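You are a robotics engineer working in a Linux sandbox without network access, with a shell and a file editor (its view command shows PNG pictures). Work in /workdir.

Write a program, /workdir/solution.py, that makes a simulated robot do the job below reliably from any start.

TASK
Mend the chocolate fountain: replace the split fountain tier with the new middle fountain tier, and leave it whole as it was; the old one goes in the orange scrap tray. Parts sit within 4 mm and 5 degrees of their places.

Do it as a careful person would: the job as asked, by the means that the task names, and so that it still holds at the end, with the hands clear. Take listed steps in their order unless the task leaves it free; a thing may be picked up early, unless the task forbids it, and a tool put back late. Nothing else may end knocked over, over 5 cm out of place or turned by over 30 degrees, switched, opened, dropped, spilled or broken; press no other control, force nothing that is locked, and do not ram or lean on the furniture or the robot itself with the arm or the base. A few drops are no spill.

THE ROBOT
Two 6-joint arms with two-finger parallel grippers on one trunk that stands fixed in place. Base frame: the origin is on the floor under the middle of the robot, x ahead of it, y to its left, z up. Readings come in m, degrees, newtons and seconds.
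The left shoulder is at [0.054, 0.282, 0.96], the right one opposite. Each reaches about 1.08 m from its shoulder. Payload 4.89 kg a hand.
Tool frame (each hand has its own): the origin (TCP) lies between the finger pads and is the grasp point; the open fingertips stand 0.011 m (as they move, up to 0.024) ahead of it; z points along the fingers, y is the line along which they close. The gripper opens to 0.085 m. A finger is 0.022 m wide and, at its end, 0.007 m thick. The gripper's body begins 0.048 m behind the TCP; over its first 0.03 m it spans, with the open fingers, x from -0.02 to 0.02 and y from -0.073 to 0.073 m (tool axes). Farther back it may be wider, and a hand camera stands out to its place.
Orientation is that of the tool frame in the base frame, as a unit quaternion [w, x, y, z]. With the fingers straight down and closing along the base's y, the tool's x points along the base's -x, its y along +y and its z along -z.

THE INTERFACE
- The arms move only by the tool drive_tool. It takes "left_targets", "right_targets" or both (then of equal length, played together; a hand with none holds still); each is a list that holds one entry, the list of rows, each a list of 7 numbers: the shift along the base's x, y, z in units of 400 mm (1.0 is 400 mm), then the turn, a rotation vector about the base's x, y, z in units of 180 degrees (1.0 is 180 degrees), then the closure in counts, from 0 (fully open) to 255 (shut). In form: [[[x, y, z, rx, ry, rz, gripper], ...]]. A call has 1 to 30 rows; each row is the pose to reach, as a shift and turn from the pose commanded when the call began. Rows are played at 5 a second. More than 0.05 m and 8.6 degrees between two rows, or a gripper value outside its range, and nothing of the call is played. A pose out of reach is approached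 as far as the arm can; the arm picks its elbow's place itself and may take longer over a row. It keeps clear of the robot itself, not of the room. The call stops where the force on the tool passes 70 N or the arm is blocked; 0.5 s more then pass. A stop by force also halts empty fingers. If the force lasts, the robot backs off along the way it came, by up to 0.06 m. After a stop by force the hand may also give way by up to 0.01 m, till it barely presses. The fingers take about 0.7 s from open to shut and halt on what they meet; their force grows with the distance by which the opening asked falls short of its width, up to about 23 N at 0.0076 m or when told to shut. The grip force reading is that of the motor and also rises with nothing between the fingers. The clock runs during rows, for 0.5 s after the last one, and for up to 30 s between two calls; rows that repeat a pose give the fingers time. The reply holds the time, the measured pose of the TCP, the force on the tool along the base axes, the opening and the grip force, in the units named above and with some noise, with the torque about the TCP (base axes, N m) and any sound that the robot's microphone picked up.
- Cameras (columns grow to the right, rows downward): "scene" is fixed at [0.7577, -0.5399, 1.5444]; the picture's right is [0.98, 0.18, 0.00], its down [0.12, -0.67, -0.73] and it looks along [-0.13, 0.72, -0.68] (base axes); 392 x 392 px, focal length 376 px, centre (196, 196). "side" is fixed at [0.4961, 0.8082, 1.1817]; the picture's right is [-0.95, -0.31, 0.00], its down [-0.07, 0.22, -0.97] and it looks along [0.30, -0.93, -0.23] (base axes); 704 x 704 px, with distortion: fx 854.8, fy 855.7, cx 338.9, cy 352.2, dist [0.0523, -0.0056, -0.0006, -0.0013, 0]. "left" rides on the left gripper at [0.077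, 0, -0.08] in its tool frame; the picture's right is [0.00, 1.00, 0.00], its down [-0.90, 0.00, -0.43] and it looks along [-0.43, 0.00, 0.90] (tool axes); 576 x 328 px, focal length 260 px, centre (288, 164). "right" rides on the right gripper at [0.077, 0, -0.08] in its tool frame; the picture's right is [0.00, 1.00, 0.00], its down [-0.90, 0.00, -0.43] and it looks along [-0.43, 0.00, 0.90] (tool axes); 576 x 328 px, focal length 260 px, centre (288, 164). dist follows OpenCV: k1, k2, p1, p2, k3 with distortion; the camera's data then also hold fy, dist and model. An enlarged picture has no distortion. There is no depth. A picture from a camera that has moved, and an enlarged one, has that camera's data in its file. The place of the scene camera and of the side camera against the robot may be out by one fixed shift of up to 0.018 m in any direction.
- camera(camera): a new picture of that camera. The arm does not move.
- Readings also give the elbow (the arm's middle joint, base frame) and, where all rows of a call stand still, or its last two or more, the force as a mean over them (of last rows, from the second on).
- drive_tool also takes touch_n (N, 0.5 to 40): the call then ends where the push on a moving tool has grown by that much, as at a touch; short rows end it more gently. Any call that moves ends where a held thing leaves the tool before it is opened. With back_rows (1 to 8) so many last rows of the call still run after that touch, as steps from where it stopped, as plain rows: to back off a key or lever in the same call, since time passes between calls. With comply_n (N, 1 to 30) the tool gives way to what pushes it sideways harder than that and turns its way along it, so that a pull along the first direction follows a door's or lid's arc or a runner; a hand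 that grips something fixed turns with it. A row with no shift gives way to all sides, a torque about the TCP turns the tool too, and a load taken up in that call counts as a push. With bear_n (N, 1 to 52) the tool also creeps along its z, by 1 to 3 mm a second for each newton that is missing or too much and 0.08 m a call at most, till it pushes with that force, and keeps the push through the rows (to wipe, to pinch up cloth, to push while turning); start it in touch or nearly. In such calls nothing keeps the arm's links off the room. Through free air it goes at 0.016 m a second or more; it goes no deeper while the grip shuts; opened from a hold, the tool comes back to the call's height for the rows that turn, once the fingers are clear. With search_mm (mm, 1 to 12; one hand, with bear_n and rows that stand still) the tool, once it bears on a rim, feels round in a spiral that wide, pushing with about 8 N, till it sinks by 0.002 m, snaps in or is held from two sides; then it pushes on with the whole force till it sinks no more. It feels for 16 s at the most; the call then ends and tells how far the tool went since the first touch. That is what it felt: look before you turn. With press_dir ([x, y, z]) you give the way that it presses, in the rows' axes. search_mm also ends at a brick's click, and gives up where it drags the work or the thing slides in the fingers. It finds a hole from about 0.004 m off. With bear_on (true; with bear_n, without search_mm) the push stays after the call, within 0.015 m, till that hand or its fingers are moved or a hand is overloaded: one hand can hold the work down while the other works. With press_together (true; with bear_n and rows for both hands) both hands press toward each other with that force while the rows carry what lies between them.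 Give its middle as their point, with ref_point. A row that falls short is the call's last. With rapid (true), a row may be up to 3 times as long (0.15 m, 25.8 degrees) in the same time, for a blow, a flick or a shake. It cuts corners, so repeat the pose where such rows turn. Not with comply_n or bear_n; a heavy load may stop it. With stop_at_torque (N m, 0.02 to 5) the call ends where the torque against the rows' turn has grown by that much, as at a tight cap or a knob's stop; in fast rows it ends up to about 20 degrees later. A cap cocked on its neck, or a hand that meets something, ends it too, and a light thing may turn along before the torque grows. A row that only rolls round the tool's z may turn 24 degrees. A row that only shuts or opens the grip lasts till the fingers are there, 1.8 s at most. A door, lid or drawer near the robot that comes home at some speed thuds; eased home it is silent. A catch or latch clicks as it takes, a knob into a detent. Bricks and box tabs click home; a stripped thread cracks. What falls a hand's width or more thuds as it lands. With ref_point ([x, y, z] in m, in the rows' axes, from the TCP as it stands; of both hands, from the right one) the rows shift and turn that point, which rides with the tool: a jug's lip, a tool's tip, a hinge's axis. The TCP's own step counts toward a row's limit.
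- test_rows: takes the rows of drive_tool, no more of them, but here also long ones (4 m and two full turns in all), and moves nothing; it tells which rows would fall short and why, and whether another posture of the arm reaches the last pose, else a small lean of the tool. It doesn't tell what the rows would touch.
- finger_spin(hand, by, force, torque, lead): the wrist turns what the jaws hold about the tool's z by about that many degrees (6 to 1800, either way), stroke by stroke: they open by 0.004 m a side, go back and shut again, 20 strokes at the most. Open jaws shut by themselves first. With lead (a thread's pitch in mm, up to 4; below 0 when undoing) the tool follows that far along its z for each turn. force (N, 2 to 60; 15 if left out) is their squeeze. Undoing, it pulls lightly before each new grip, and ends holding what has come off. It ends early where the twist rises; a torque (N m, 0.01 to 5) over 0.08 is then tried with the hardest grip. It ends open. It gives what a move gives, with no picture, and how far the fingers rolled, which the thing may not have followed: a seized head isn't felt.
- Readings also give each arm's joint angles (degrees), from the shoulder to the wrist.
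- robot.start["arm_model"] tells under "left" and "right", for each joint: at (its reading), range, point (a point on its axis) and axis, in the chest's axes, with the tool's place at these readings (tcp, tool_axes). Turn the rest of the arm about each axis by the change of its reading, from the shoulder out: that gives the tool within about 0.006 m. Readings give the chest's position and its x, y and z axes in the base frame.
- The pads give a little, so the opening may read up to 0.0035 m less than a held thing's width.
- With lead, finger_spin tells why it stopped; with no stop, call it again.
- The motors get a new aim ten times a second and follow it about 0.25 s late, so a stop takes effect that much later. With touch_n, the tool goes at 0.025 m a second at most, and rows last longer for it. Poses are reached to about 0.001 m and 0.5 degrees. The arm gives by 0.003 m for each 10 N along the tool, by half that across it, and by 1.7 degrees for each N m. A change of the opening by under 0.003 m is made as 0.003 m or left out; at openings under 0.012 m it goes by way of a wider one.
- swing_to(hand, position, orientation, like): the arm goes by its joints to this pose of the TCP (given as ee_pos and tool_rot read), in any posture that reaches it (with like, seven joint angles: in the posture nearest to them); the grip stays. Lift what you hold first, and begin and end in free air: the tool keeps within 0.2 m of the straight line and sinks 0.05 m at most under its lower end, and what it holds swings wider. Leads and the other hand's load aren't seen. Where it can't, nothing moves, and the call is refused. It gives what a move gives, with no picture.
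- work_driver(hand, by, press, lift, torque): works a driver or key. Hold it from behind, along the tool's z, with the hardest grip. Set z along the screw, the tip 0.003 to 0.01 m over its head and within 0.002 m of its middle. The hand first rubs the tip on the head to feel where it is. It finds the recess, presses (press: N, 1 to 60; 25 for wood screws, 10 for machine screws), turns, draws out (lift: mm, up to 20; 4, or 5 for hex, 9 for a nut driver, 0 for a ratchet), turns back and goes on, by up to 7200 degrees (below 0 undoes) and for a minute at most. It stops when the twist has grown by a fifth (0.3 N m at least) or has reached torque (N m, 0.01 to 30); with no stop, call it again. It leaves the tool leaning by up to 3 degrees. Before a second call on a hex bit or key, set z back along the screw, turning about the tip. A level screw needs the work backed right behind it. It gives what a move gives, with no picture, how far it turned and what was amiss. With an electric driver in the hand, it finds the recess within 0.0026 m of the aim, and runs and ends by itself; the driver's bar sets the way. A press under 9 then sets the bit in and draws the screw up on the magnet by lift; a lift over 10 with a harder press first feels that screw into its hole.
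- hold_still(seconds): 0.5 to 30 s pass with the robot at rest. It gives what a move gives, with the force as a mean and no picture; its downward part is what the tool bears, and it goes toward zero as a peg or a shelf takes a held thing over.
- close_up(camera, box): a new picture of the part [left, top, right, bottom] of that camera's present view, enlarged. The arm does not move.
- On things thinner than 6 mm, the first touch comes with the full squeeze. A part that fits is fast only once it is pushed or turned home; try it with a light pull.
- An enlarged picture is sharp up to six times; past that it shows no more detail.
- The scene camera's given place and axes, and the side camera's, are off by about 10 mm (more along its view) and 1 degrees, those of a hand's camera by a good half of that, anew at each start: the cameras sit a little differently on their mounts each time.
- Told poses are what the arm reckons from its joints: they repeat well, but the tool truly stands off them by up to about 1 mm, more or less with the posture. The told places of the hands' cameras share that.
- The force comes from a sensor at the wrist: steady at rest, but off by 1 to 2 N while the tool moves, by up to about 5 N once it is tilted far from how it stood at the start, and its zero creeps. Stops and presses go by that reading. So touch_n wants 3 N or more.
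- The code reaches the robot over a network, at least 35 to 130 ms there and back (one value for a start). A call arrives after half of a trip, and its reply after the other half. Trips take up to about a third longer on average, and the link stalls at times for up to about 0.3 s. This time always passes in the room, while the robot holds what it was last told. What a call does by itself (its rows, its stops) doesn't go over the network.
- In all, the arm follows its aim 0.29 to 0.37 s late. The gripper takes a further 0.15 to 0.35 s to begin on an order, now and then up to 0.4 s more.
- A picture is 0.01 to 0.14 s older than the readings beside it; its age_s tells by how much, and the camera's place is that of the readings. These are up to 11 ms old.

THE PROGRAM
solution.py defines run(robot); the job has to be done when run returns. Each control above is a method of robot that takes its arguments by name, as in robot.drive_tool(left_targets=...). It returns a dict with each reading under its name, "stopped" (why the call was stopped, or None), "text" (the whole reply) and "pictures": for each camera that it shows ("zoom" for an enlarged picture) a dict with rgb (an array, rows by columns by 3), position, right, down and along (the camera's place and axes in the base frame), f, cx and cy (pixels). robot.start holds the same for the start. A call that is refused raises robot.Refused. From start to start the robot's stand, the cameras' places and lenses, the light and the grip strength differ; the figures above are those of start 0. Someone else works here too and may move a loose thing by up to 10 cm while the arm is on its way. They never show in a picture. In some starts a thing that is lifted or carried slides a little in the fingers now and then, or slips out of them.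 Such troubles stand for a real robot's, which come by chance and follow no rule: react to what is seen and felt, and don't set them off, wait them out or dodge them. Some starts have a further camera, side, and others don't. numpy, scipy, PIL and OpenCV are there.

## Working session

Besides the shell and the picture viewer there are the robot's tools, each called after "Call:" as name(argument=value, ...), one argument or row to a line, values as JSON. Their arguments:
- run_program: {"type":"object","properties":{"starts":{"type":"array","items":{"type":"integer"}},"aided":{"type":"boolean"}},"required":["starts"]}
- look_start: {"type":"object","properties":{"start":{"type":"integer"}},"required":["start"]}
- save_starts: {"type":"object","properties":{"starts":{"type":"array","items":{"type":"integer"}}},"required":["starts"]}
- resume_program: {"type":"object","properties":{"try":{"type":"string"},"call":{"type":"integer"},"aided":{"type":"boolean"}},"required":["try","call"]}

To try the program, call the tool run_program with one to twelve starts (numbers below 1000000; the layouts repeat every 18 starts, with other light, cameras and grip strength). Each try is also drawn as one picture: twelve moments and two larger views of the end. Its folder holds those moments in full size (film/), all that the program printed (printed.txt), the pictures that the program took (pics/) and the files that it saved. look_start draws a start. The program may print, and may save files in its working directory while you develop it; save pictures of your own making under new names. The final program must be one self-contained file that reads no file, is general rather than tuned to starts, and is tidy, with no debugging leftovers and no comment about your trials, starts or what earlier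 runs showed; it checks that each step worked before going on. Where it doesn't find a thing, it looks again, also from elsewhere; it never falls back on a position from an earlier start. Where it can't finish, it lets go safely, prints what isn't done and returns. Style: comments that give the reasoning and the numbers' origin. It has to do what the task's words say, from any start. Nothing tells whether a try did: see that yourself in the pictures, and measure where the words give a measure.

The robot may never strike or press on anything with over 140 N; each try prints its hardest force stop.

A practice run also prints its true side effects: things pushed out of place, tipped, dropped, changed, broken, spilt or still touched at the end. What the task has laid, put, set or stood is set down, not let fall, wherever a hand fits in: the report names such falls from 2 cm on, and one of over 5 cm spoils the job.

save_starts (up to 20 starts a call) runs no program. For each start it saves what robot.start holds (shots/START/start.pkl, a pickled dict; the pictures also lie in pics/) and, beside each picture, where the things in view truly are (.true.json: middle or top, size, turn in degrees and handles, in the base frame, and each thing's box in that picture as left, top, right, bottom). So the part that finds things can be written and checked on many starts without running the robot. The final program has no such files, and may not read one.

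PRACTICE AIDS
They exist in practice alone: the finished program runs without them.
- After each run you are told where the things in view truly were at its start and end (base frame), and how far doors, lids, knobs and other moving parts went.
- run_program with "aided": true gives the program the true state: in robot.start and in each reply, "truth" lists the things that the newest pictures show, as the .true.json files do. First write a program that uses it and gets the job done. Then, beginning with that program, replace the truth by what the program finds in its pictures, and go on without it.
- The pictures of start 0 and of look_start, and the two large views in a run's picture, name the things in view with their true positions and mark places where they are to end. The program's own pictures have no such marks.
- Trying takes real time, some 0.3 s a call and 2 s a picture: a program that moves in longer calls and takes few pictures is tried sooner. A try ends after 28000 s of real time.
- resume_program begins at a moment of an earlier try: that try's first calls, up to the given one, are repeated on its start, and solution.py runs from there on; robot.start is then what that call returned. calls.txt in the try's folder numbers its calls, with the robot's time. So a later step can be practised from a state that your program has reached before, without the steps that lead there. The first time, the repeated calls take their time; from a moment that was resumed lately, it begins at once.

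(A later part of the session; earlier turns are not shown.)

View /workdir/v/all_scene.png

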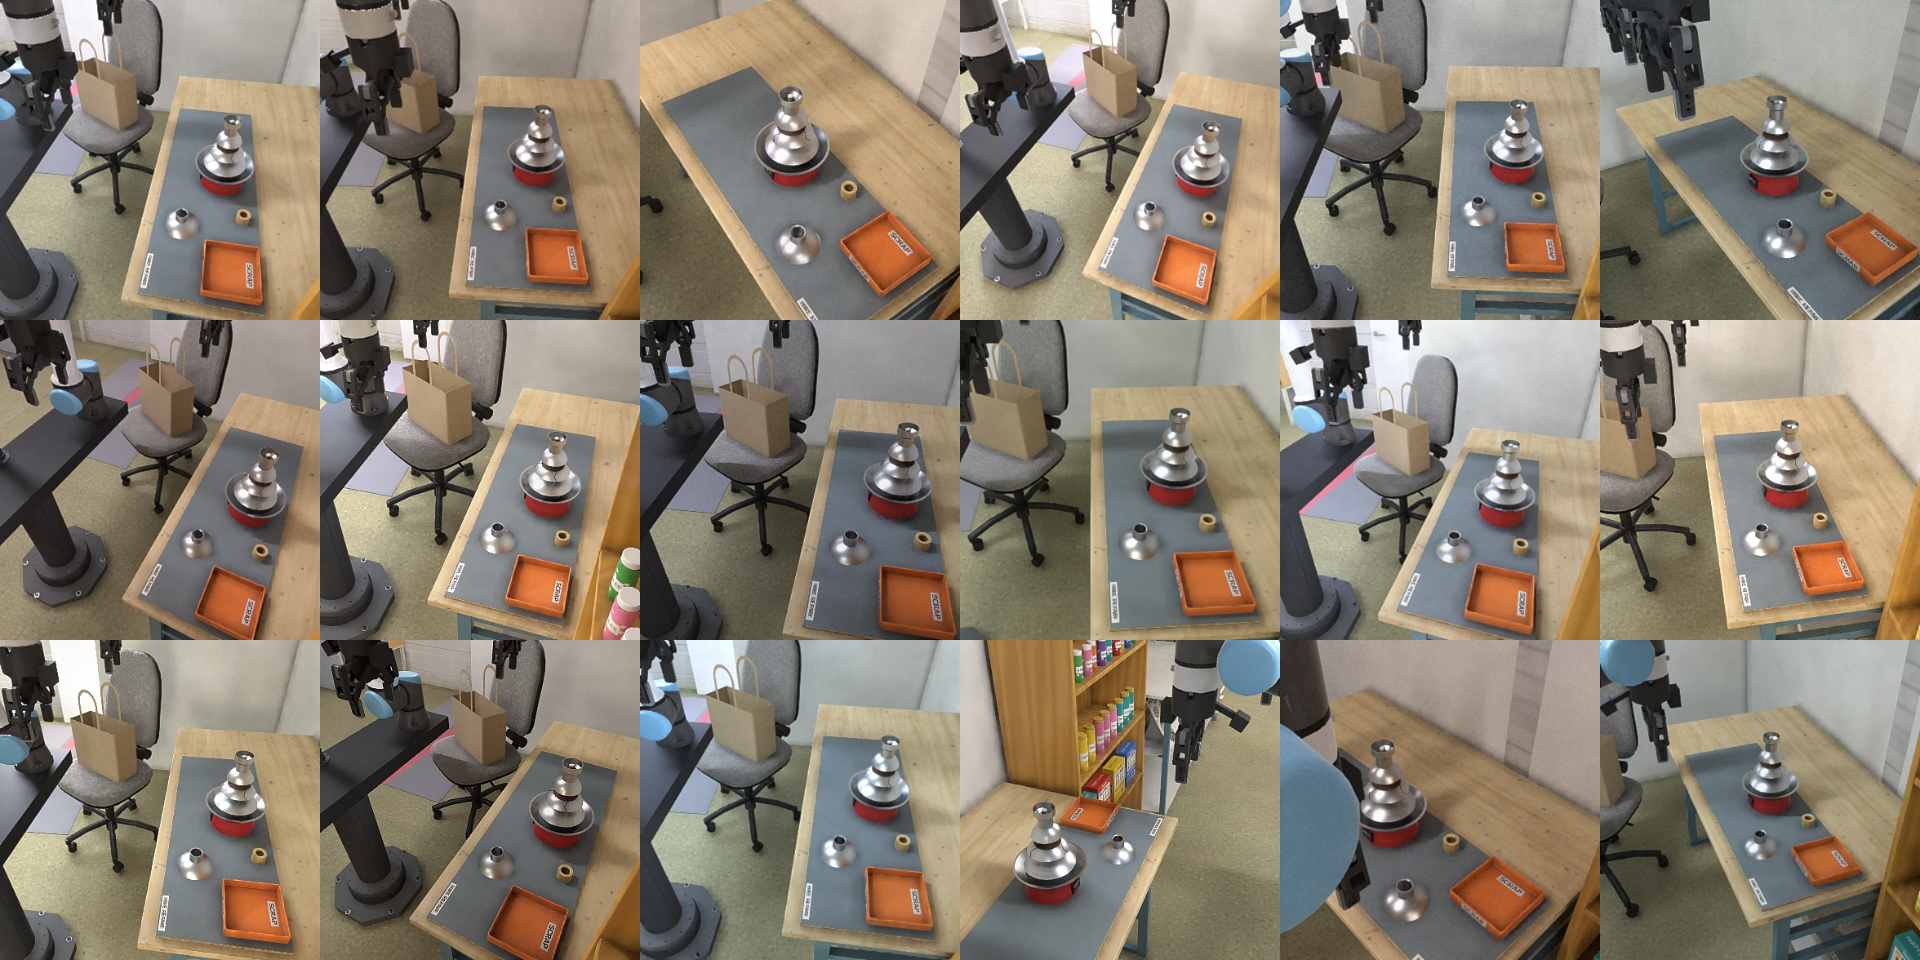

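View /workdir/v/all_side.png

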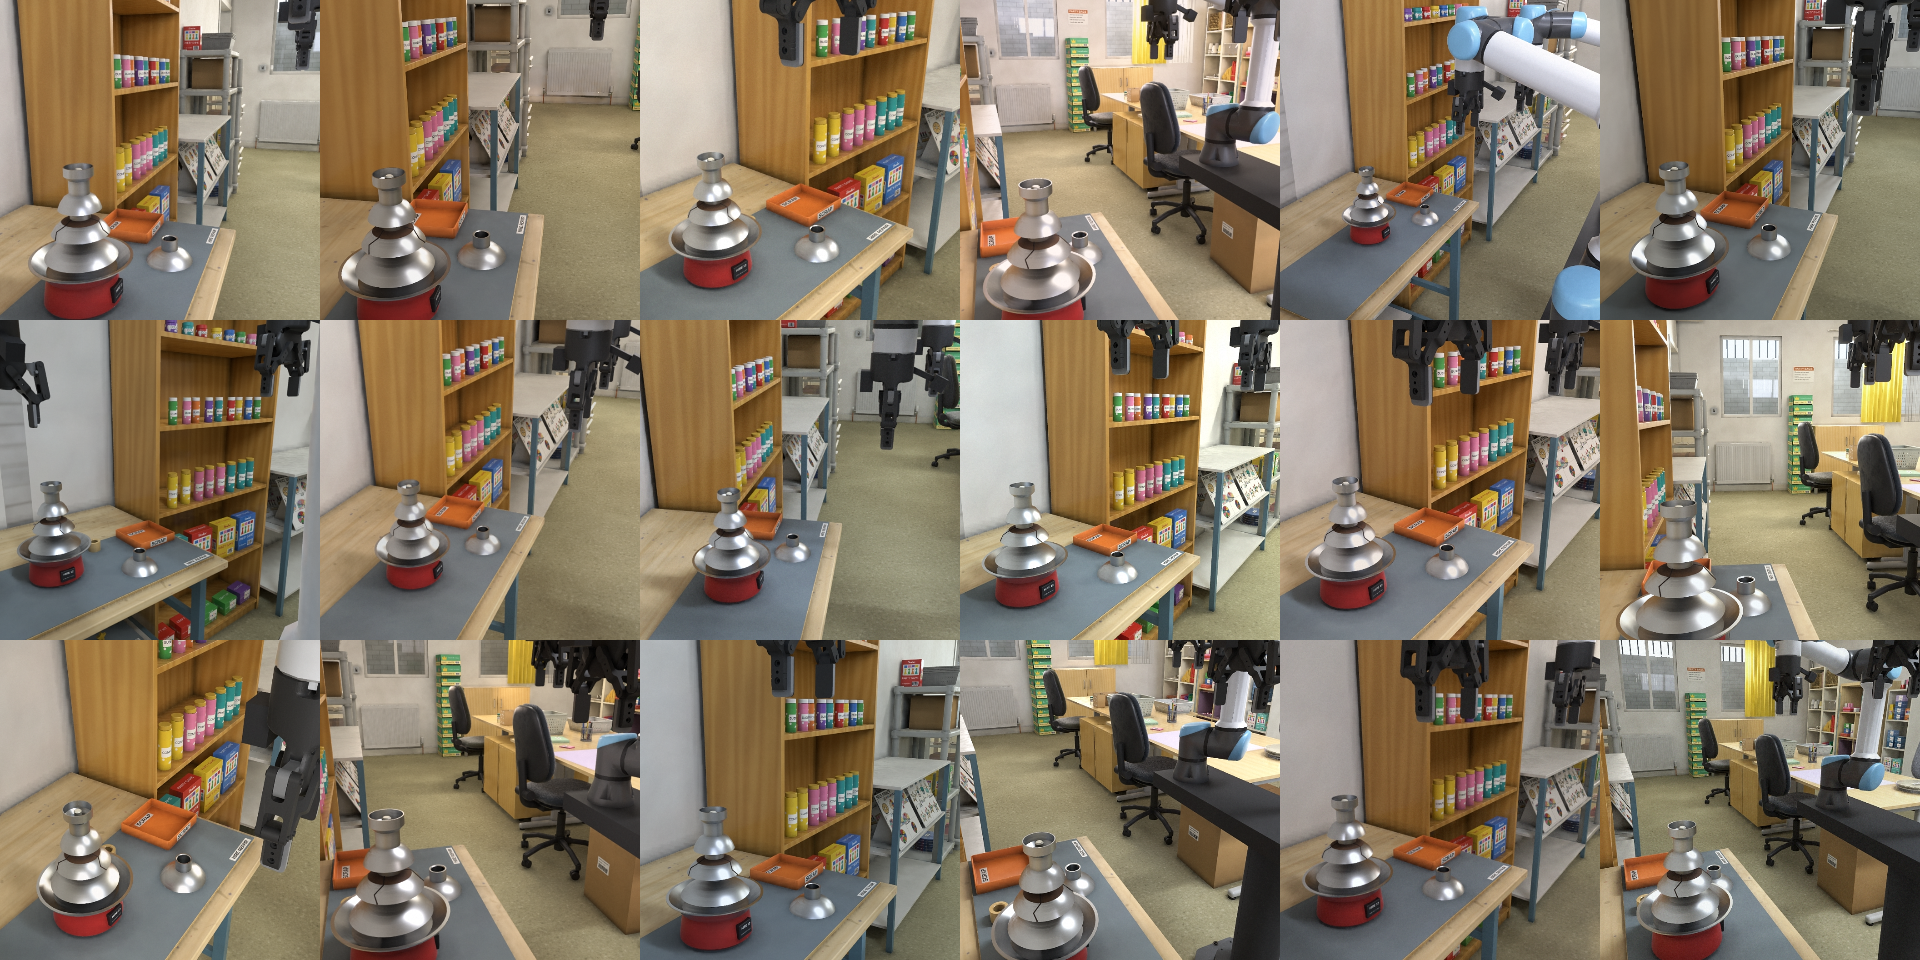

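View /workdir/v/all_left.png

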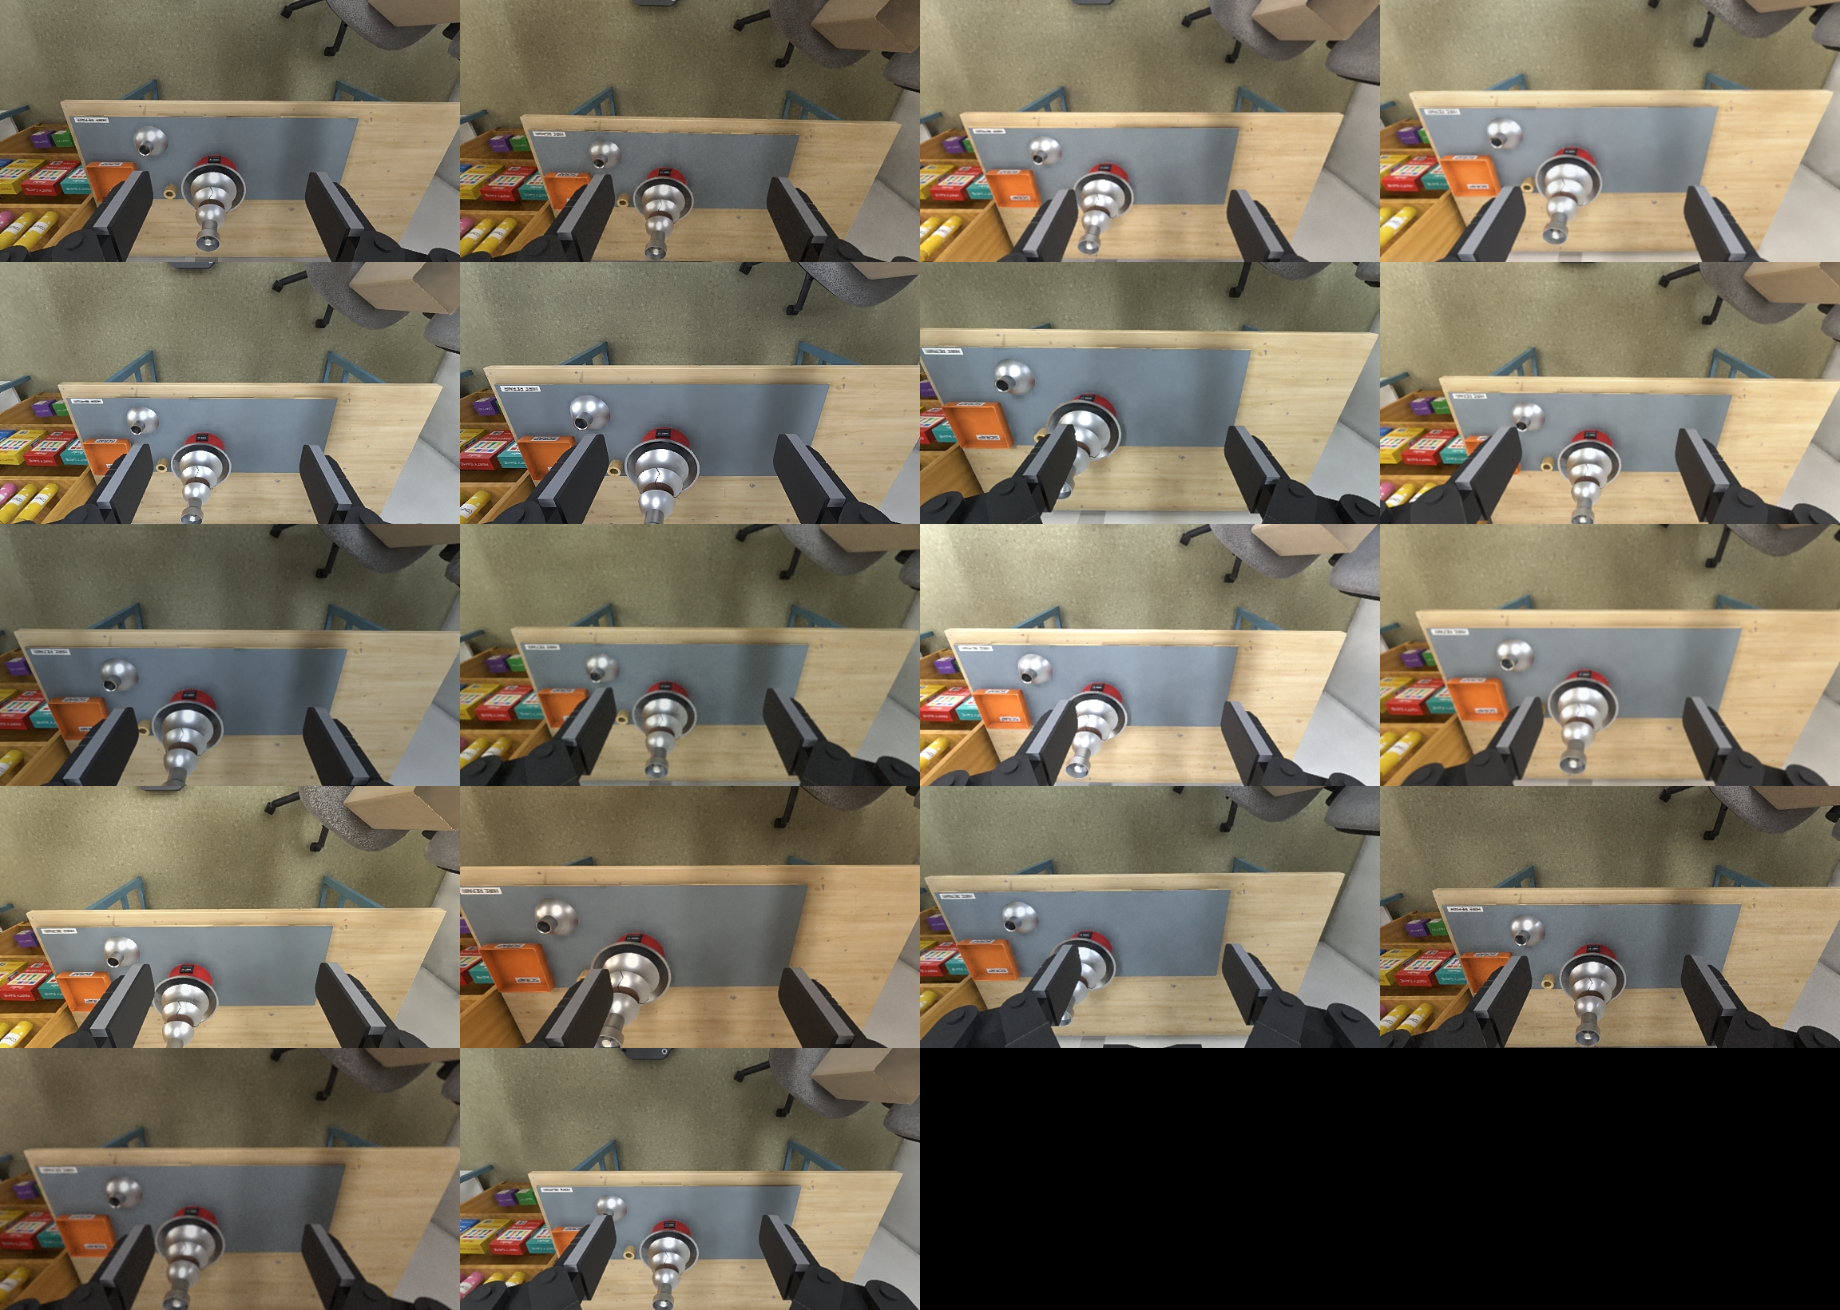

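```bash
cd /workdir; cat > solution.py <<'EOF'
import numpy as np, pickle
from scipy.spatial.transform import Rotation as Rot
def proj(p,X):
    d=np.array(X)-p['position']; z=d@p['along']
    return np.array([p['cx']+p['f']*(d@p['right'])/z, p['cy']+p['f']*(d@p['down'])/z])
def zoom(robot,cam,pic,X,half):
    u=proj(pic,X); z=(np.array(X)-pic['position'])@pic['along']; h=half*pic['f']/z
    r=robot.close_up(camera=cam,box=[int(u[0]-h),int(u[1]-h),int(u[0]+h),int(u[1]+h)])
    print(r['text'], {k:(v if k!='rgb' else v.shape) for k,v in r['pictures']['zoom'].items()})
def run(robot):
    P=robot.start['pictures']
    zoom(robot,'side',P['side'],[0.84,0.22,0.97],0.055)
    zoom(robot,'side',P['side'],[0.84,0.22,0.90],0.085)
    zoom(robot,'side',P['side'],[0.725,0.02,0.776],0.065)
    zoom(robot,'scene',P['scene'],[0.84,0.22,0.95],0.08)
    zoom(robot,'scene',P['scene'],[0.8,0.03,0.77],0.15)
    zoom(robot,'left',P['left'],[0.84,0.22,0.93],0.07)
    def goto(h,p,R):
        q=Rot.from_matrix(R).as_quat(); q=[q[3],q[0],q[1],q[2]]
        r=robot.swing_to(hand=h,position=list(p),orientation=q)
        print(r['text'])
    down=np.array([[-1,0,0],[0,1,0],[0,0,-1.]])
    # tilt so that the fingers point forward
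    for tilt,p in ((25,(0.80,0.22,1.12)),(60,(0.70,0.22,1.06)),(90,(0.68,0.22,0.97))):
        R=Rot.from_euler('y',-tilt,degrees=True).as_matrix()@down
        try:
            goto('left',p,R)
        except robot.Refused as e:
            print('refused',e); continue
        r=robot.camera(camera='left')
        print(r['text'])
EOF
```

```text
(no output)
```

Call:
run_program(
  starts=[0],
  aided=true,
)

```text
start 0: the program ran to its end; ended at 5 s after 11 calls; force stops 0; side effects: none; picture: runs/002_start0/film.png
truly, at the start (base frame, m): large fountain tier middle [0.84, 0.22, 0.868], turned -90.0 degrees; middle fountain tier middle [0.725, 0.02, 0.776], turned -90.0 degrees; small fountain tier middle [0.84, 0.22, 0.96], turned -90.0 degrees; fountain auger middle [0.84, 0.22, 0.911], turned -90.0 degrees; fountain crown middle [0.84, 0.22, 0.995], turned -90.0 degrees; split fountain tier middle [0.84, 0.22, 0.914], turned -90.0 degrees; orange scrap tray top [0.875, -0.115, 0.753], turned -90.0 degrees
truly, at the end (base frame, m): large fountain tier middle [0.84, 0.22, 0.868], turned -90.0 degrees; middle fountain tier middle [0.725, 0.02, 0.776], turned -90.0 degrees; small fountain tier middle [0.84, 0.22, 0.96], turned -90.0 degrees; fountain auger middle [0.84, 0.22, 0.911], turned -90.0 degrees; fountain crown middle [0.84, 0.22, 0.995], turned -90.0 degrees; split fountain tier middle [0.84, 0.22, 0.914], turned -90.0 degrees; orange scrap tray top [0.875, -0.115, 0.753], turned -90.0 degrees; chocolate fountain base middle [0.84, 0.22, 0.799], turned -90.0 degrees; fountain kit board middle [0.8, 0.22, 0.759], turned -90.0 degrees
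  0.2165, -0.9737]), 'along': array([ 0.3021, -0.9257, -0.2277]), 'f': 4821.4, 'cx': 207.6, 'cy': -767.5, 'age_s': 0.035, 'rgb': (704, 704, 3)}
6.13 times; it has an f, cx and cy of its own {'position': array([ 0.7577, -0.5399,  1.5444]), 'right': array([0.9837, 0.1797, 0.    ]), 'down': array([ 0.123 , -0.6737, -0.7287]), 'along': array([-0.1309,  0.7168, -0.6849]), 'f': 2302.7, 'cx': -330.8, 'cy': 367.5, 'age_s': 0.02, 'rgb': (392, 392, 3)}
3.24 times; it has an f, cx and cy of its own {'position': array([ 0.7577, -0.5399,  1.5444]), 'right': array([0.9837, 0.1797, 0.    ]), 'down': array([ 0.123 , -0.6737, -0.7287]), 'along': array([-0.1309,  0.7168, -0.6849]), 'f': 1217.9, 'cx': 9.7, 'cy': -45.4, 'age_s': 0.044, 'rgb': (392, 392, 3)}
4.90 times; it has an f, cx and cy of its own {'position': array([0.4162, 0.2665, 1.3223]), 'right': array([ 0.0026,  1.    , -0.001 ]), 'down': array([ 0.9022, -0.0019,  0.4314]), 'along': array([ 0.4314, -0.002 , -0.9022]), 'f': 1271.5, 'cx': 395.7, 'cy': -337.8, 'age_s': 0.03, 'rgb': (328, 576, 3)}
time: 2.6
left_ee_pos: [0.8004, 0.2197, 1.1201]
left_tool_rot: [0.216, -0.001, 0.976, 0.0]
left_force: [0.2, 1.0, -1.2]
left_moment: [-0.13, -0.01, -0.05]
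left_width: 0.0852
left_gripper_force: 0.1
left_joint angles: [5.9, 24.4, 0.0, 72.8, 122.0, 92.4, 5.5]
left_elbow: [0.2339, 0.3951, 1.3469]
right_ee_pos: [0.4709, -0.0653, 1.1882]
right_tool_rot: [0.0, 0.002, 1.0, 0.0]
right_force: [0.0, 0.2, -0.4]
right_moment: [-0.02, 0.01, -0.01]
right_width: 0.0852
right_gripper_force: 0.1
right_joint angles: [26.5, 5.0, 0.0, 78.2, 83.1, 90.0, 26.7]
right_elbow: [0.0898, -0.3969, 1.3829]
chest position: [-0.0001, -0.0001, 0.9601]
chest axes: [[1.0, -0.0001, 0.0], [0.0001, 1.0, 0.0], [0.0, 0.0, 1.0]]
taken
time: 5.0
left_ee_pos: [0.6994, 0.2198, 1.0605]
left_tool_rot: [0.5, -0.001, 0.866, 0.001]
left_force: [-0.3, 0.0, -4.1]
left_moment: [0.02, -0.46, 0.04]
left_width: 0.0852
left_gripper_force: 0.1
left_joint angles: [8.6, 16.7, 0.0, 117.2, 193.7, 97.4, 4.3]
left_elbow: [0.1801, 0.395, 1.3672]
right_ee_pos: [0.4707, -0.065, 1.1882]
right_tool_rot: [0.0, 0.002, 1.0, 0.0]
right_force: [-0.2, 0.0, -0.3]
right_moment: [0.0, -0.02, 0.0]
right_width: 0.0852
right_gripper_force: 0.0
right_joint angles: [26.6, 5.0, 0.0, 78.2, 83.1, 90.0, 26.7]
right_elbow: [0.0898, -0.3969, 1.3829]
chest position: [-0.0002, -0.0001, 0.9601]
chest axes: [[1.0, 0.0001, 0.0], [-0.0001, 1.0, 0.0], [0.0, 0.0, 1.0]]
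taken
refused it found no way there; nothing moved
```

```bash
cd /workdir; ls -R runs/002_start0; cat runs/002_start0/calls.txt; cat runs/002_start0/pics/*left*.true.json | head -c 3000; python3 -c "
from PIL import Image
import glob
fs=sorted(glob.glob('runs/002_start0/pics/*zoom*.png'))
print(fs)
W=Image.new('RGB',(704*3,704+392))
for i in range(3): W.paste(Image.open(fs[i]),(704*i,0))
x=0
for f in fs[3:]:
    im=Image.open(f); W.paste(im,(x,704)); x+=im.width
W.save('v/a.png')
"
```

```text
runs/002_start0:
calls.txt
film
film.png
pics
printed.txt
solution.py

runs/002_start0/film:
00_0s.png
01_0s.png
02_0s.png
03_5s.png
04_5s.png
05_5s.png
06_5s.png
07_5s.png
08_5s.png
09_5s.png
10_5s.png
11_5s.png

runs/002_start0/pics:
000_left.json
000_left.png
000_right.json
000_right.png
000_scene.json
000_scene.png
000_side.json
000_side.png
001_zoom.json
001_zoom.png
002_zoom.json
002_zoom.png
003_zoom.json
003_zoom.png
004_zoom.json
004_zoom.png
005_zoom.json
005_zoom.png
006_zoom.json
006_zoom.png
008_left.json
008_left.png
010_left.json
010_left.png
1 0.1 s close_up
2 0.2 s close_up
3 0.3 s close_up
4 0.4 s close_up
5 0.5 s close_up
6 0.6 s close_up
7 2.6 s swing_to
8 2.7 s camera
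9 5.0 s swing_to
10 5.1 s camera
['runs/002_start0/pics/001_zoom.png', 'runs/002_start0/pics/002_zoom.png', 'runs/002_start0/pics/003_zoom.png', 'runs/002_start0/pics/004_zoom.png', 'runs/002_start0/pics/005_zoom.png', 'runs/002_start0/pics/006_zoom.png']cat: 'runs/002_start0/pics/*left*.true.json': No such file or directory
```

View /workdir/v/a.png

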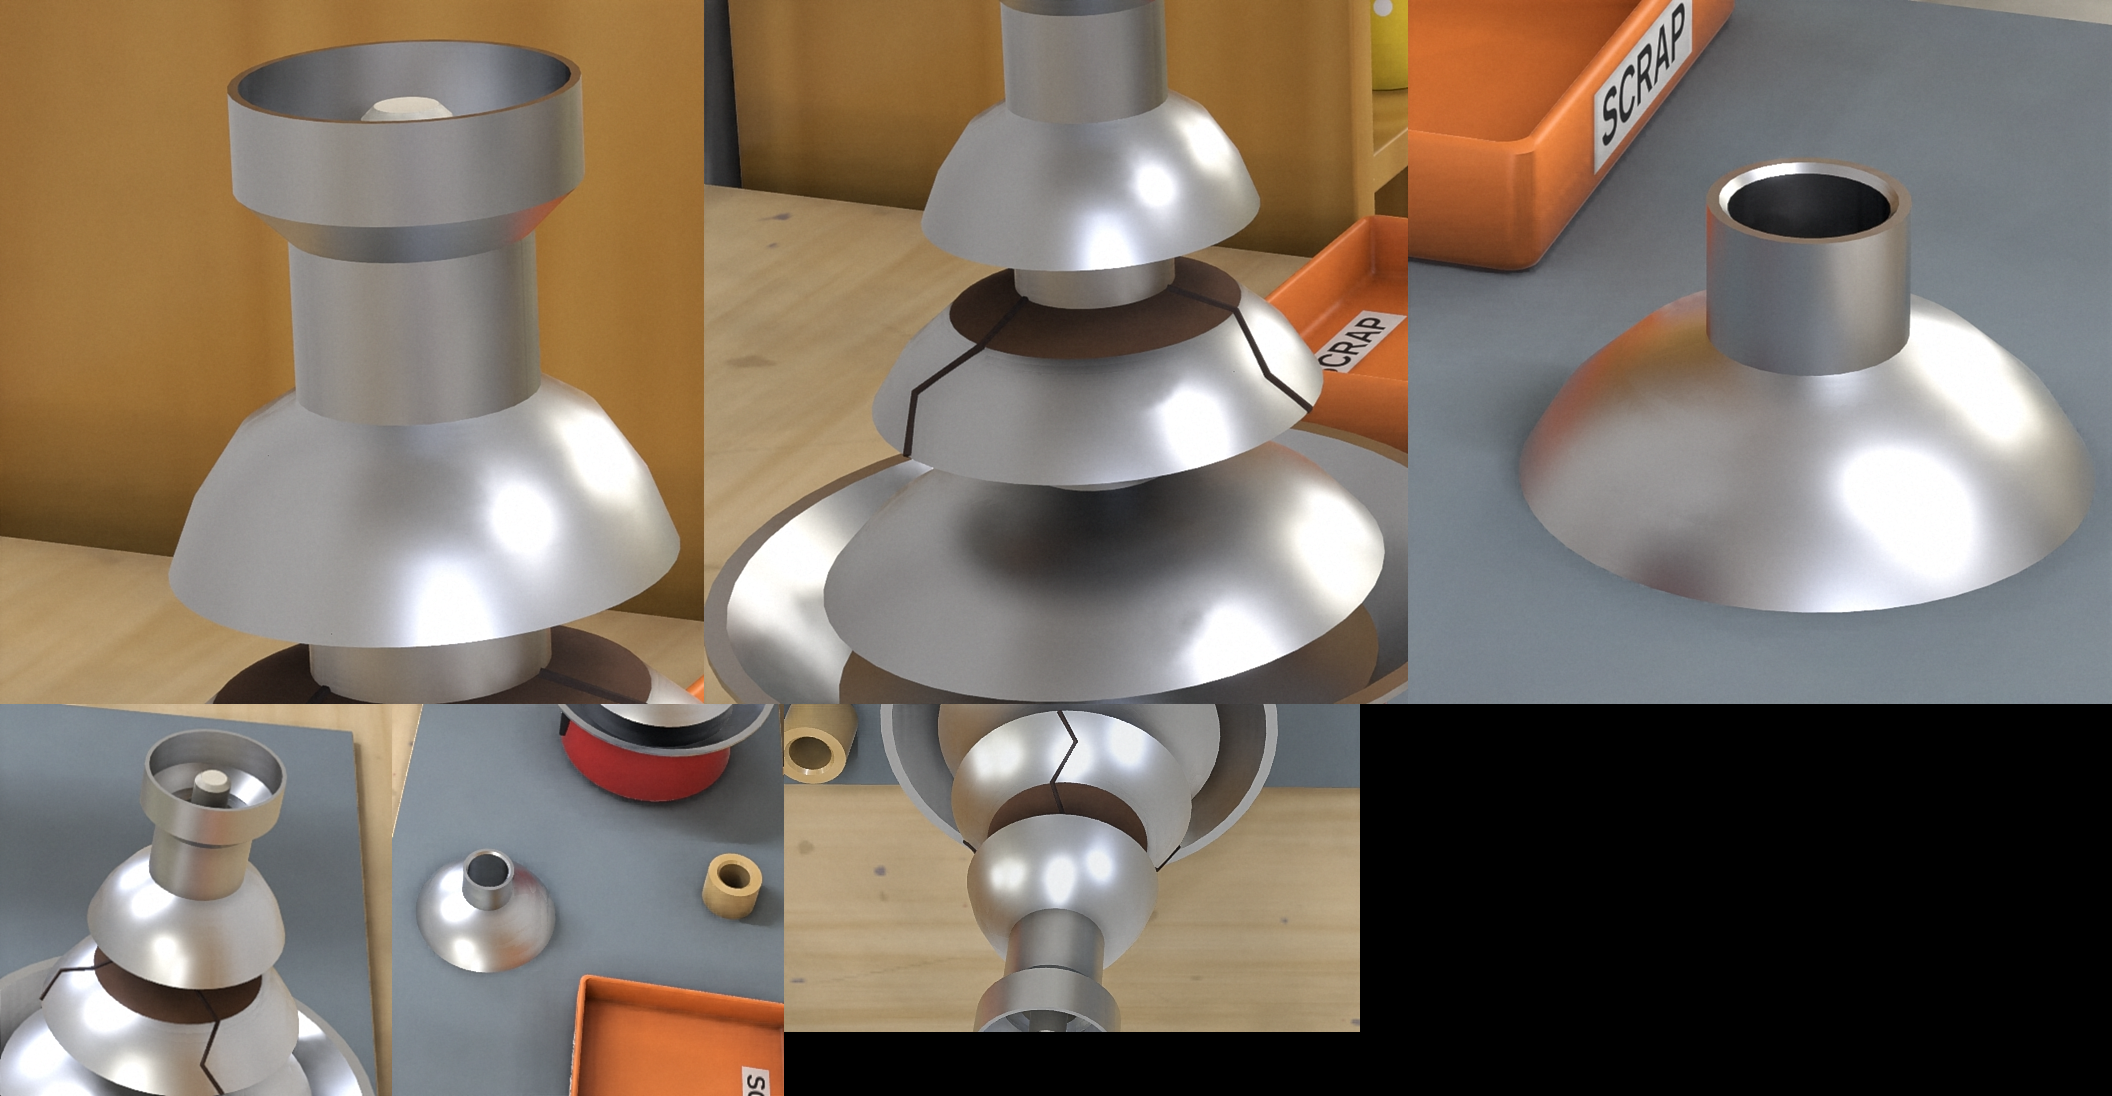

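```bash
cd /workdir; python3 -c "
from PIL import Image
W=Image.new('RGB',(1152,1312))
for i,f in enumerate(['008_left','010_left']): W.paste(Image.open(f'runs/002_start0/pics/{f}.png').resize((1152,656),Image.LANCZOS),(0,656*i))
W.save('v/a.png')
"
```

```text
(no output)
```

View /workdir/v/a.png

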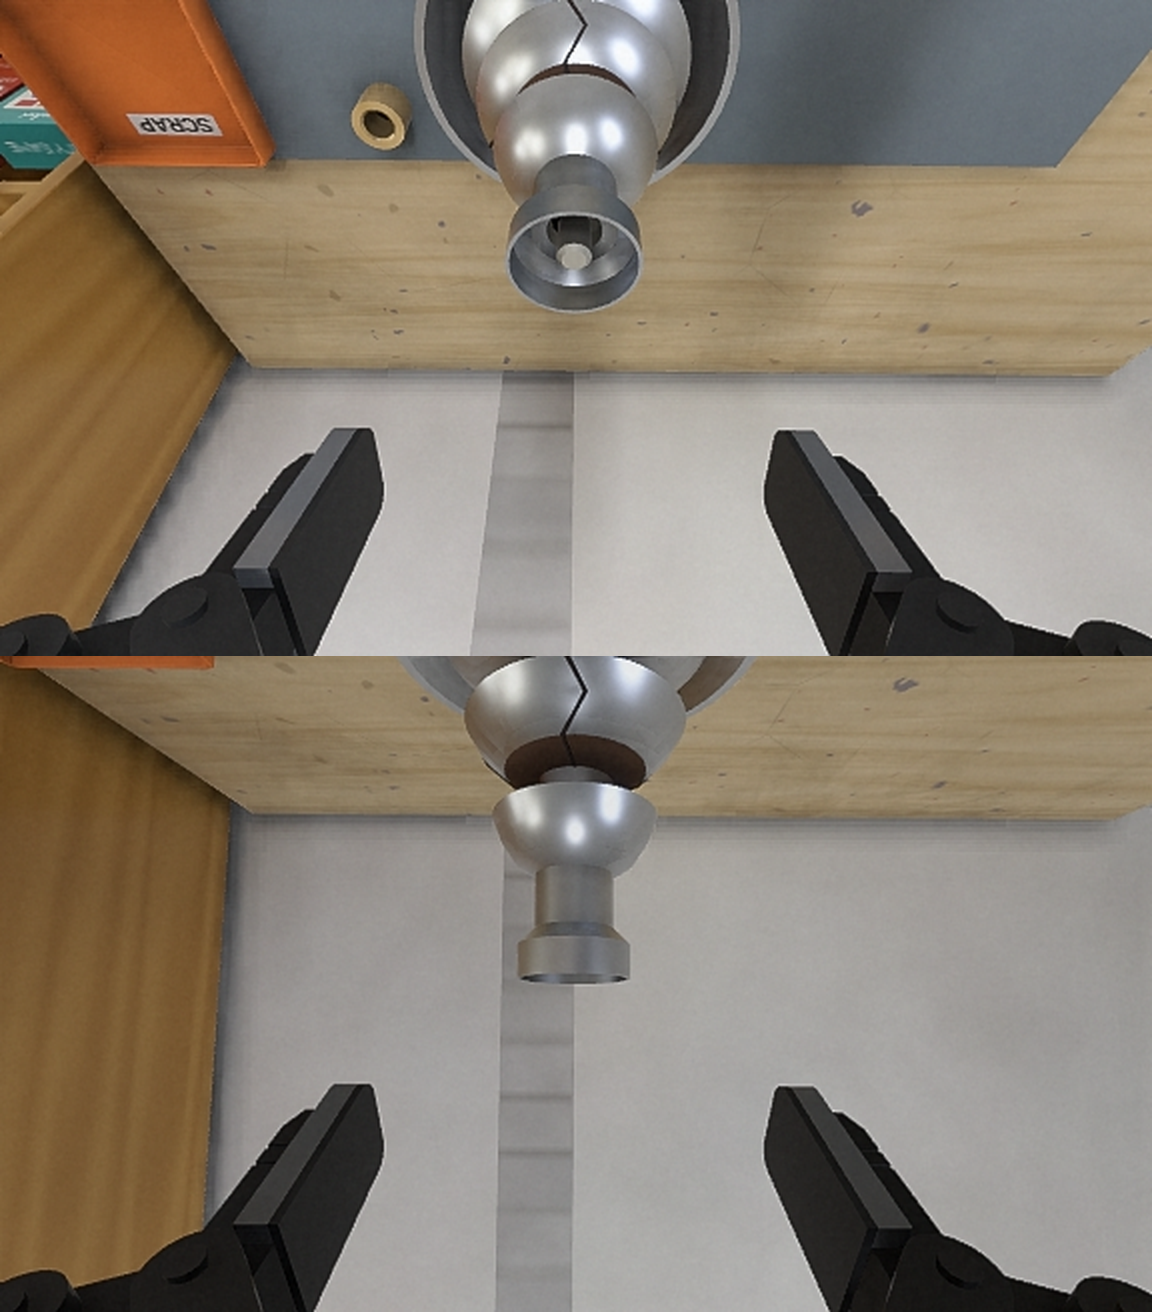

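View /workdir/runs/002_start0/film.png

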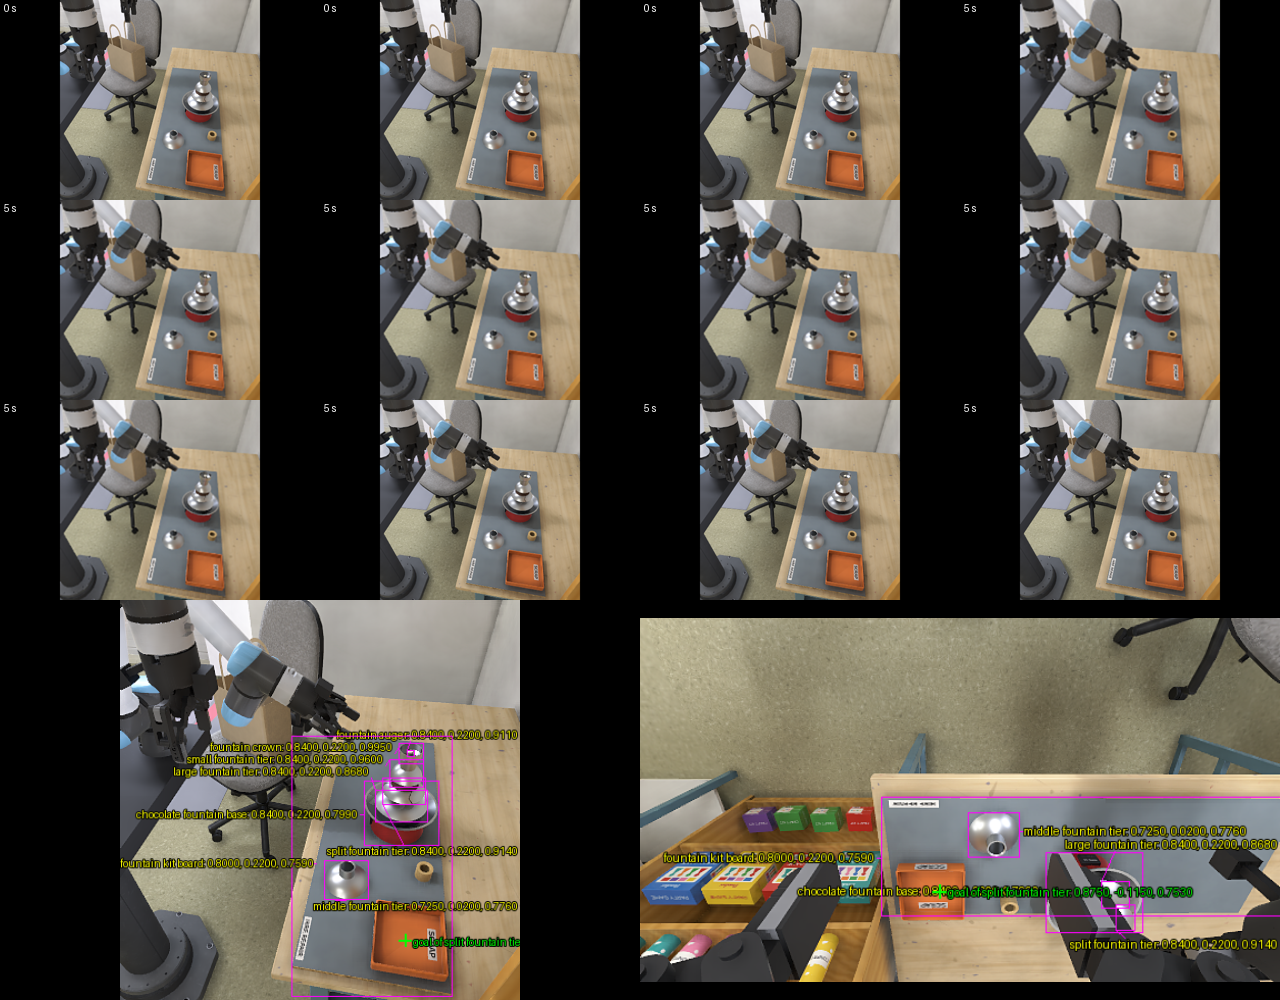

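```bash
cd /workdir; cat > explib.py <<'EOF'
import numpy as np, pickle
from scipy.spatial.transform import Rotation as Rot
np.set_printoptions(precision=4,suppress=True,linewidth=160)
DOWN=np.array([[-1,0,0],[0,1,0],[0,0,-1.]])
def att(tilt,az=0,roll=0):
    return (Rot.from_euler('z',az,degrees=True)*Rot.from_euler('y',-tilt,degrees=True)).as_matrix()@DOWN@Rot.from_euler('z',roll,degrees=True).as_matrix()
def proj(p,X):
    d=np.array(X)-p['position']; z=d@p['along']
    return np.array([p['cx']+p['f']*(d@p['right'])/z, p['cy']+p['f']*(d@p['down'])/z])
class Arm:
    def __init__(s,robot,h):
        s.robot=robot; s.h=h; s.r=robot.start; s.g=0 if s.r[h+'_width']>0.08 else 255
    @property
    def p(s): return np.array(s.r[s.h+'_ee_pos'])
    @property
    def R(s):
        q=s.r[s.h+'_tool_rot']; return Rot.from_quat([q[1],q[2],q[3],q[0]]).as_matrix()
    def rep(s,tag=''):
        r=s.r;h=s.h
        print(tag,'t',r['time'],'p',s.p,'F',r[h+'_force'],'M',r[h+'_moment'],'w',r[h+'_width'],r[h+'_gripper_force'],'stop',r['stopped'],'pics',list(r.get('pictures',{})),'J',r[h+'_joint angles'])
        extra=[l for l in r['text'].split('\n') if not l.startswith(('left_','right_','time','chest'))]
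        if extra: print('   ',extra)
    def move(s,p=None,R=None,g=None,step=0.04,hold=0,tag='',**kw):
        p=s.p if p is None else np.array(p,float); R=s.R if R is None else R
        if g is not None: s.g=g
        while True:
            d=p-s.p; w=Rot.from_matrix(R@s.R.T).as_rotvec(degrees=True)
            n=max(1,int(np.ceil(max(np.linalg.norm(d)/step,np.linalg.norm(w)/8))))
            m=min(n,30-hold)
            rows=[[*(d*k/n/0.4),*(w*k/n/180),s.g] for k in range(1,m+1)]
            if m==n: rows+=[rows[-1]]*hold
            s.r=getattr(s.robot,'drive_tool')(**{s.h+'_targets':[[[float(v) for v in r] for r in rows]]},**kw)
            if m==n or s.r['stopped']: break
        s.rep(tag)
        return s.r
    def grip(s,g,tag='grip'):
        s.g=g
        s.r=s.robot.drive_tool(**{s.h+'_targets':[[[0,0,0,0,0,0,g]]*3]}); s.rep(tag)
    def pic(s): 
        r=s.robot.camera(camera=s.h); return r['pictures'][s.h]
def zoom(robot,cam,pic,X,half):
    u=proj(pic,X); z=(np.array(X)-pic['position'])@pic['along']; h=half*pic['f']/z
    H,W=pic['rgb'].shape[:2]
    r=robot.close_up(camera=cam,box=[max(0,int(u[0]-h)),max(0,int(u[1]-h)),min(W,int(u[0]+h)),min(H,int(u[1]+h))])
    return r['pictures']['zoom']
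def truth(r):
    for t in r.get('truth',[]): print('     T',{k:v for k,v in t.items() if k in('name','centre','yaw','tilt','top')})
EOF
cat explib.py > solution.py; cat >> solution.py <<'EOF'
def run(robot):
    P=robot.start['pictures']
    L=Arm(robot,'left'); F=np.array([0.84,0.22,0]); Z=np.array([0,0,1.])
    R=att(45); zt=R[:,2]
    def side(z,h): zoom(robot,'side',P['side'],F+Z*z,h)
    L.move(F+Z*1.003-zt*0.08,R,tag='pre')
    L.pic()
    L.move(F+Z*1.003,R,step=0.02,tag='at')
    L.grip(255); side(1.0,0.08); L.pic()
    L.move(F+Z*1.06,R,step=0.01,hold=2,tag='up'); side(1.02,0.06); L.pic()
    C=np.array([0.84,0.40,0])
    L.move(C+Z*1.06,R); L.move(C+Z*0.81,R); robot.camera(camera='scene')
    L.move(C+Z*0.765,R,step=0.004,touch_n=3,tag='set'); L.pic(); robot.camera(camera='scene')
    L.grip(0); L.move(L.p-zt*0.06,R); L.pic(); 
    L.move(C+Z*1.05-zt*0.08,R)
    L.move(F+Z*0.985-zt*0.08,R,tag='pre'); L.pic()
    L.move(F+Z*0.985-zt*0.004,R,step=0.02,tag='at')
    L.grip(255); side(0.98,0.08); L.pic()
    L.move(L.p+Z*0.10,R,step=0.01,hold=2,tag='up'); side(1.0,0.09); L.pic()
    r=robot.camera(camera='scene'); truth(r)
EOF
```

```text
(no output)
```

Call:
run_program(
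  starts=[0],
  aided=true,
)

```text
start 0: the program ran to its end; ended at 32 s after 29 calls; force stops 0; side effects: wk tier small is still touched; picture: runs/003_start0/film.png
truly, at the start (base frame, m): large fountain tier middle [0.84, 0.22, 0.868], turned -90.0 degrees; middle fountain tier middle [0.725, 0.02, 0.776], turned -90.0 degrees; small fountain tier middle [0.84, 0.22, 0.96], turned -90.0 degrees; fountain auger middle [0.84, 0.22, 0.911], turned -90.0 degrees; fountain crown middle [0.84, 0.22, 0.995], turned -90.0 degrees; split fountain tier middle [0.84, 0.22, 0.914], turned -90.0 degrees; orange scrap tray top [0.875, -0.115, 0.753], turned -90.0 degrees
truly, at the end (base frame, m): large fountain tier middle [0.84, 0.22, 0.868], turned -90.0 degrees; middle fountain tier middle [0.725, 0.02, 0.776], turned -90.0 degrees; small fountain tier middle [0.84, 0.221, 1.06], turned -89.0 degrees; fountain auger middle [0.84, 0.22, 0.911], turned -90.0 degrees; fountain crown middle [0.839, 0.401, 0.765], turned -90.0 degrees; split fountain tier middle [0.84, 0.22, 0.914], turned -90.0 degrees; orange scrap tray top [0.875, -0.115, 0.753], turned -90.0 degrees; chocolate fountain base middle [0.84, 0.22, 0.799], turned -90.0 degrees; fountain kit board middle [0.8, 0.22, 0.759], turned -90.0 degrees
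was asked; the commanded pose now lies on the row's line, as far along as the tool got"]
grip t 18.5 p [0.8394 0.3996 0.7726] F [0.3, -0.4, -2.5] M [0.05, -0.17, 0.08] w 0.0852 0.1 stop None pics [] J [-10.8, 52.5, 0.0, 99.3, 196.5, 82.4, -7.7]
    ["left joints allow a turn about the tool's z of: [160.0, -180.0]"]
 t 19.6 p [0.7979 0.3995 0.8141] F [-0.2, -0.3, -2.9] M [0.04, -0.24, 0.06] w 0.0852 0.0 stop None pics [] J [-11.6, 44.5, 0.0, 107.8, 196.6, 81.9, -8.2]
    ["left joints allow a turn about the tool's z of: [160.0, -180.0]"]
 t 22.1 p [0.783  0.4002 1.1071] F [0.3, 0.1, -3.7] M [-0.01, -0.26, 0.0] w 0.0852 0.1 stop None pics [] J [-11.9, 14.7, 0.0, 99.7, 158.5, 81.7, -8.5]
    ["left joints allow a turn about the tool's z of: [160.0, -180.0]"]
pre t 23.8 p [0.7833 0.2205 1.0412] F [0.0, 0.0, -2.9] M [-0.02, -0.22, 0.01] w 0.0852 0.0 stop None pics [] J [6.8, 23.4, 0.0, 98.8, 167.2, 95.0, 4.8]
    ["left joints allow a turn about the tool's z of: [180.0, -170.0]"]
at t 25.4 p [0.8373 0.2191 0.9888] F [-0.6, -0.2, -2.7] M [0.01, -0.29, 0.06] w 0.0852 0.0 stop None pics [] J [6.1, 33.2, 0.0, 92.1, 170.3, 94.1, 4.0]
    ["left joints allow a turn about the tool's z of: [180.0, -170.0]"]
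grip t 28.2 p [0.8372 0.2193 0.9886] F [-0.5, 0.1, -2.9] M [0.0, -0.28, 0.03] w 0.0375 22.7 stop None pics [] J [6.1, 33.2, 0.0, 92.1, 170.4, 94.1, 4.0]
    ["left joints allow a turn about the tool's z of: [180.0, -170.0]"]
up t 31.6 p [0.8375 0.2195 1.0884] F [0.2, 0.1, -4.1] M [0.01, -0.22, 0.01] w 0.0375 22.5 stop None pics [] J [6.2, 26.8, 0.0, 85.6, 156.9, 94.4, 4.5]
    ["left joints allow a turn about the tool's z of: [180.0, -170.0]"]
     T {'name': 'large fountain tier', 'centre': [0.84, 0.22, 0.868], 'yaw': -90.0, 'tilt': 0}
     T {'name': 'middle fountain tier', 'centre': [0.725, 0.02, 0.776], 'yaw': -90.0, 'tilt': 0}
     T {'name': 'small fountain tier', 'centre': [0.84, 0.221, 1.06], 'yaw': -89.0, 'tilt': 0}
     T {'name': 'fountain auger', 'centre': [0.84, 0.22, 0.911], 'yaw': -90.0, 'tilt': 0}
     T {'name': 'fountain crown', 'centre': [0.839, 0.401, 0.765], 'yaw': -90.0, 'tilt': 0}
     T {'name': 'split fountain tier', 'centre': [0.84, 0.22, 0.914], 'yaw': -90.0, 'tilt': 0}
     T {'name': 'orange scrap tray', 'top': [0.875, -0.115, 0.753], 'yaw': -90.0}
     T {'name': 'chocolate fountain base', 'centre': [0.84, 0.22, 0.799], 'yaw': -90.0, 'tilt': 0}
     T {'name': 'fountain kit board', 'centre': [0.8, 0.22, 0.759], 'yaw': -90.0, 'tilt': 0}
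```

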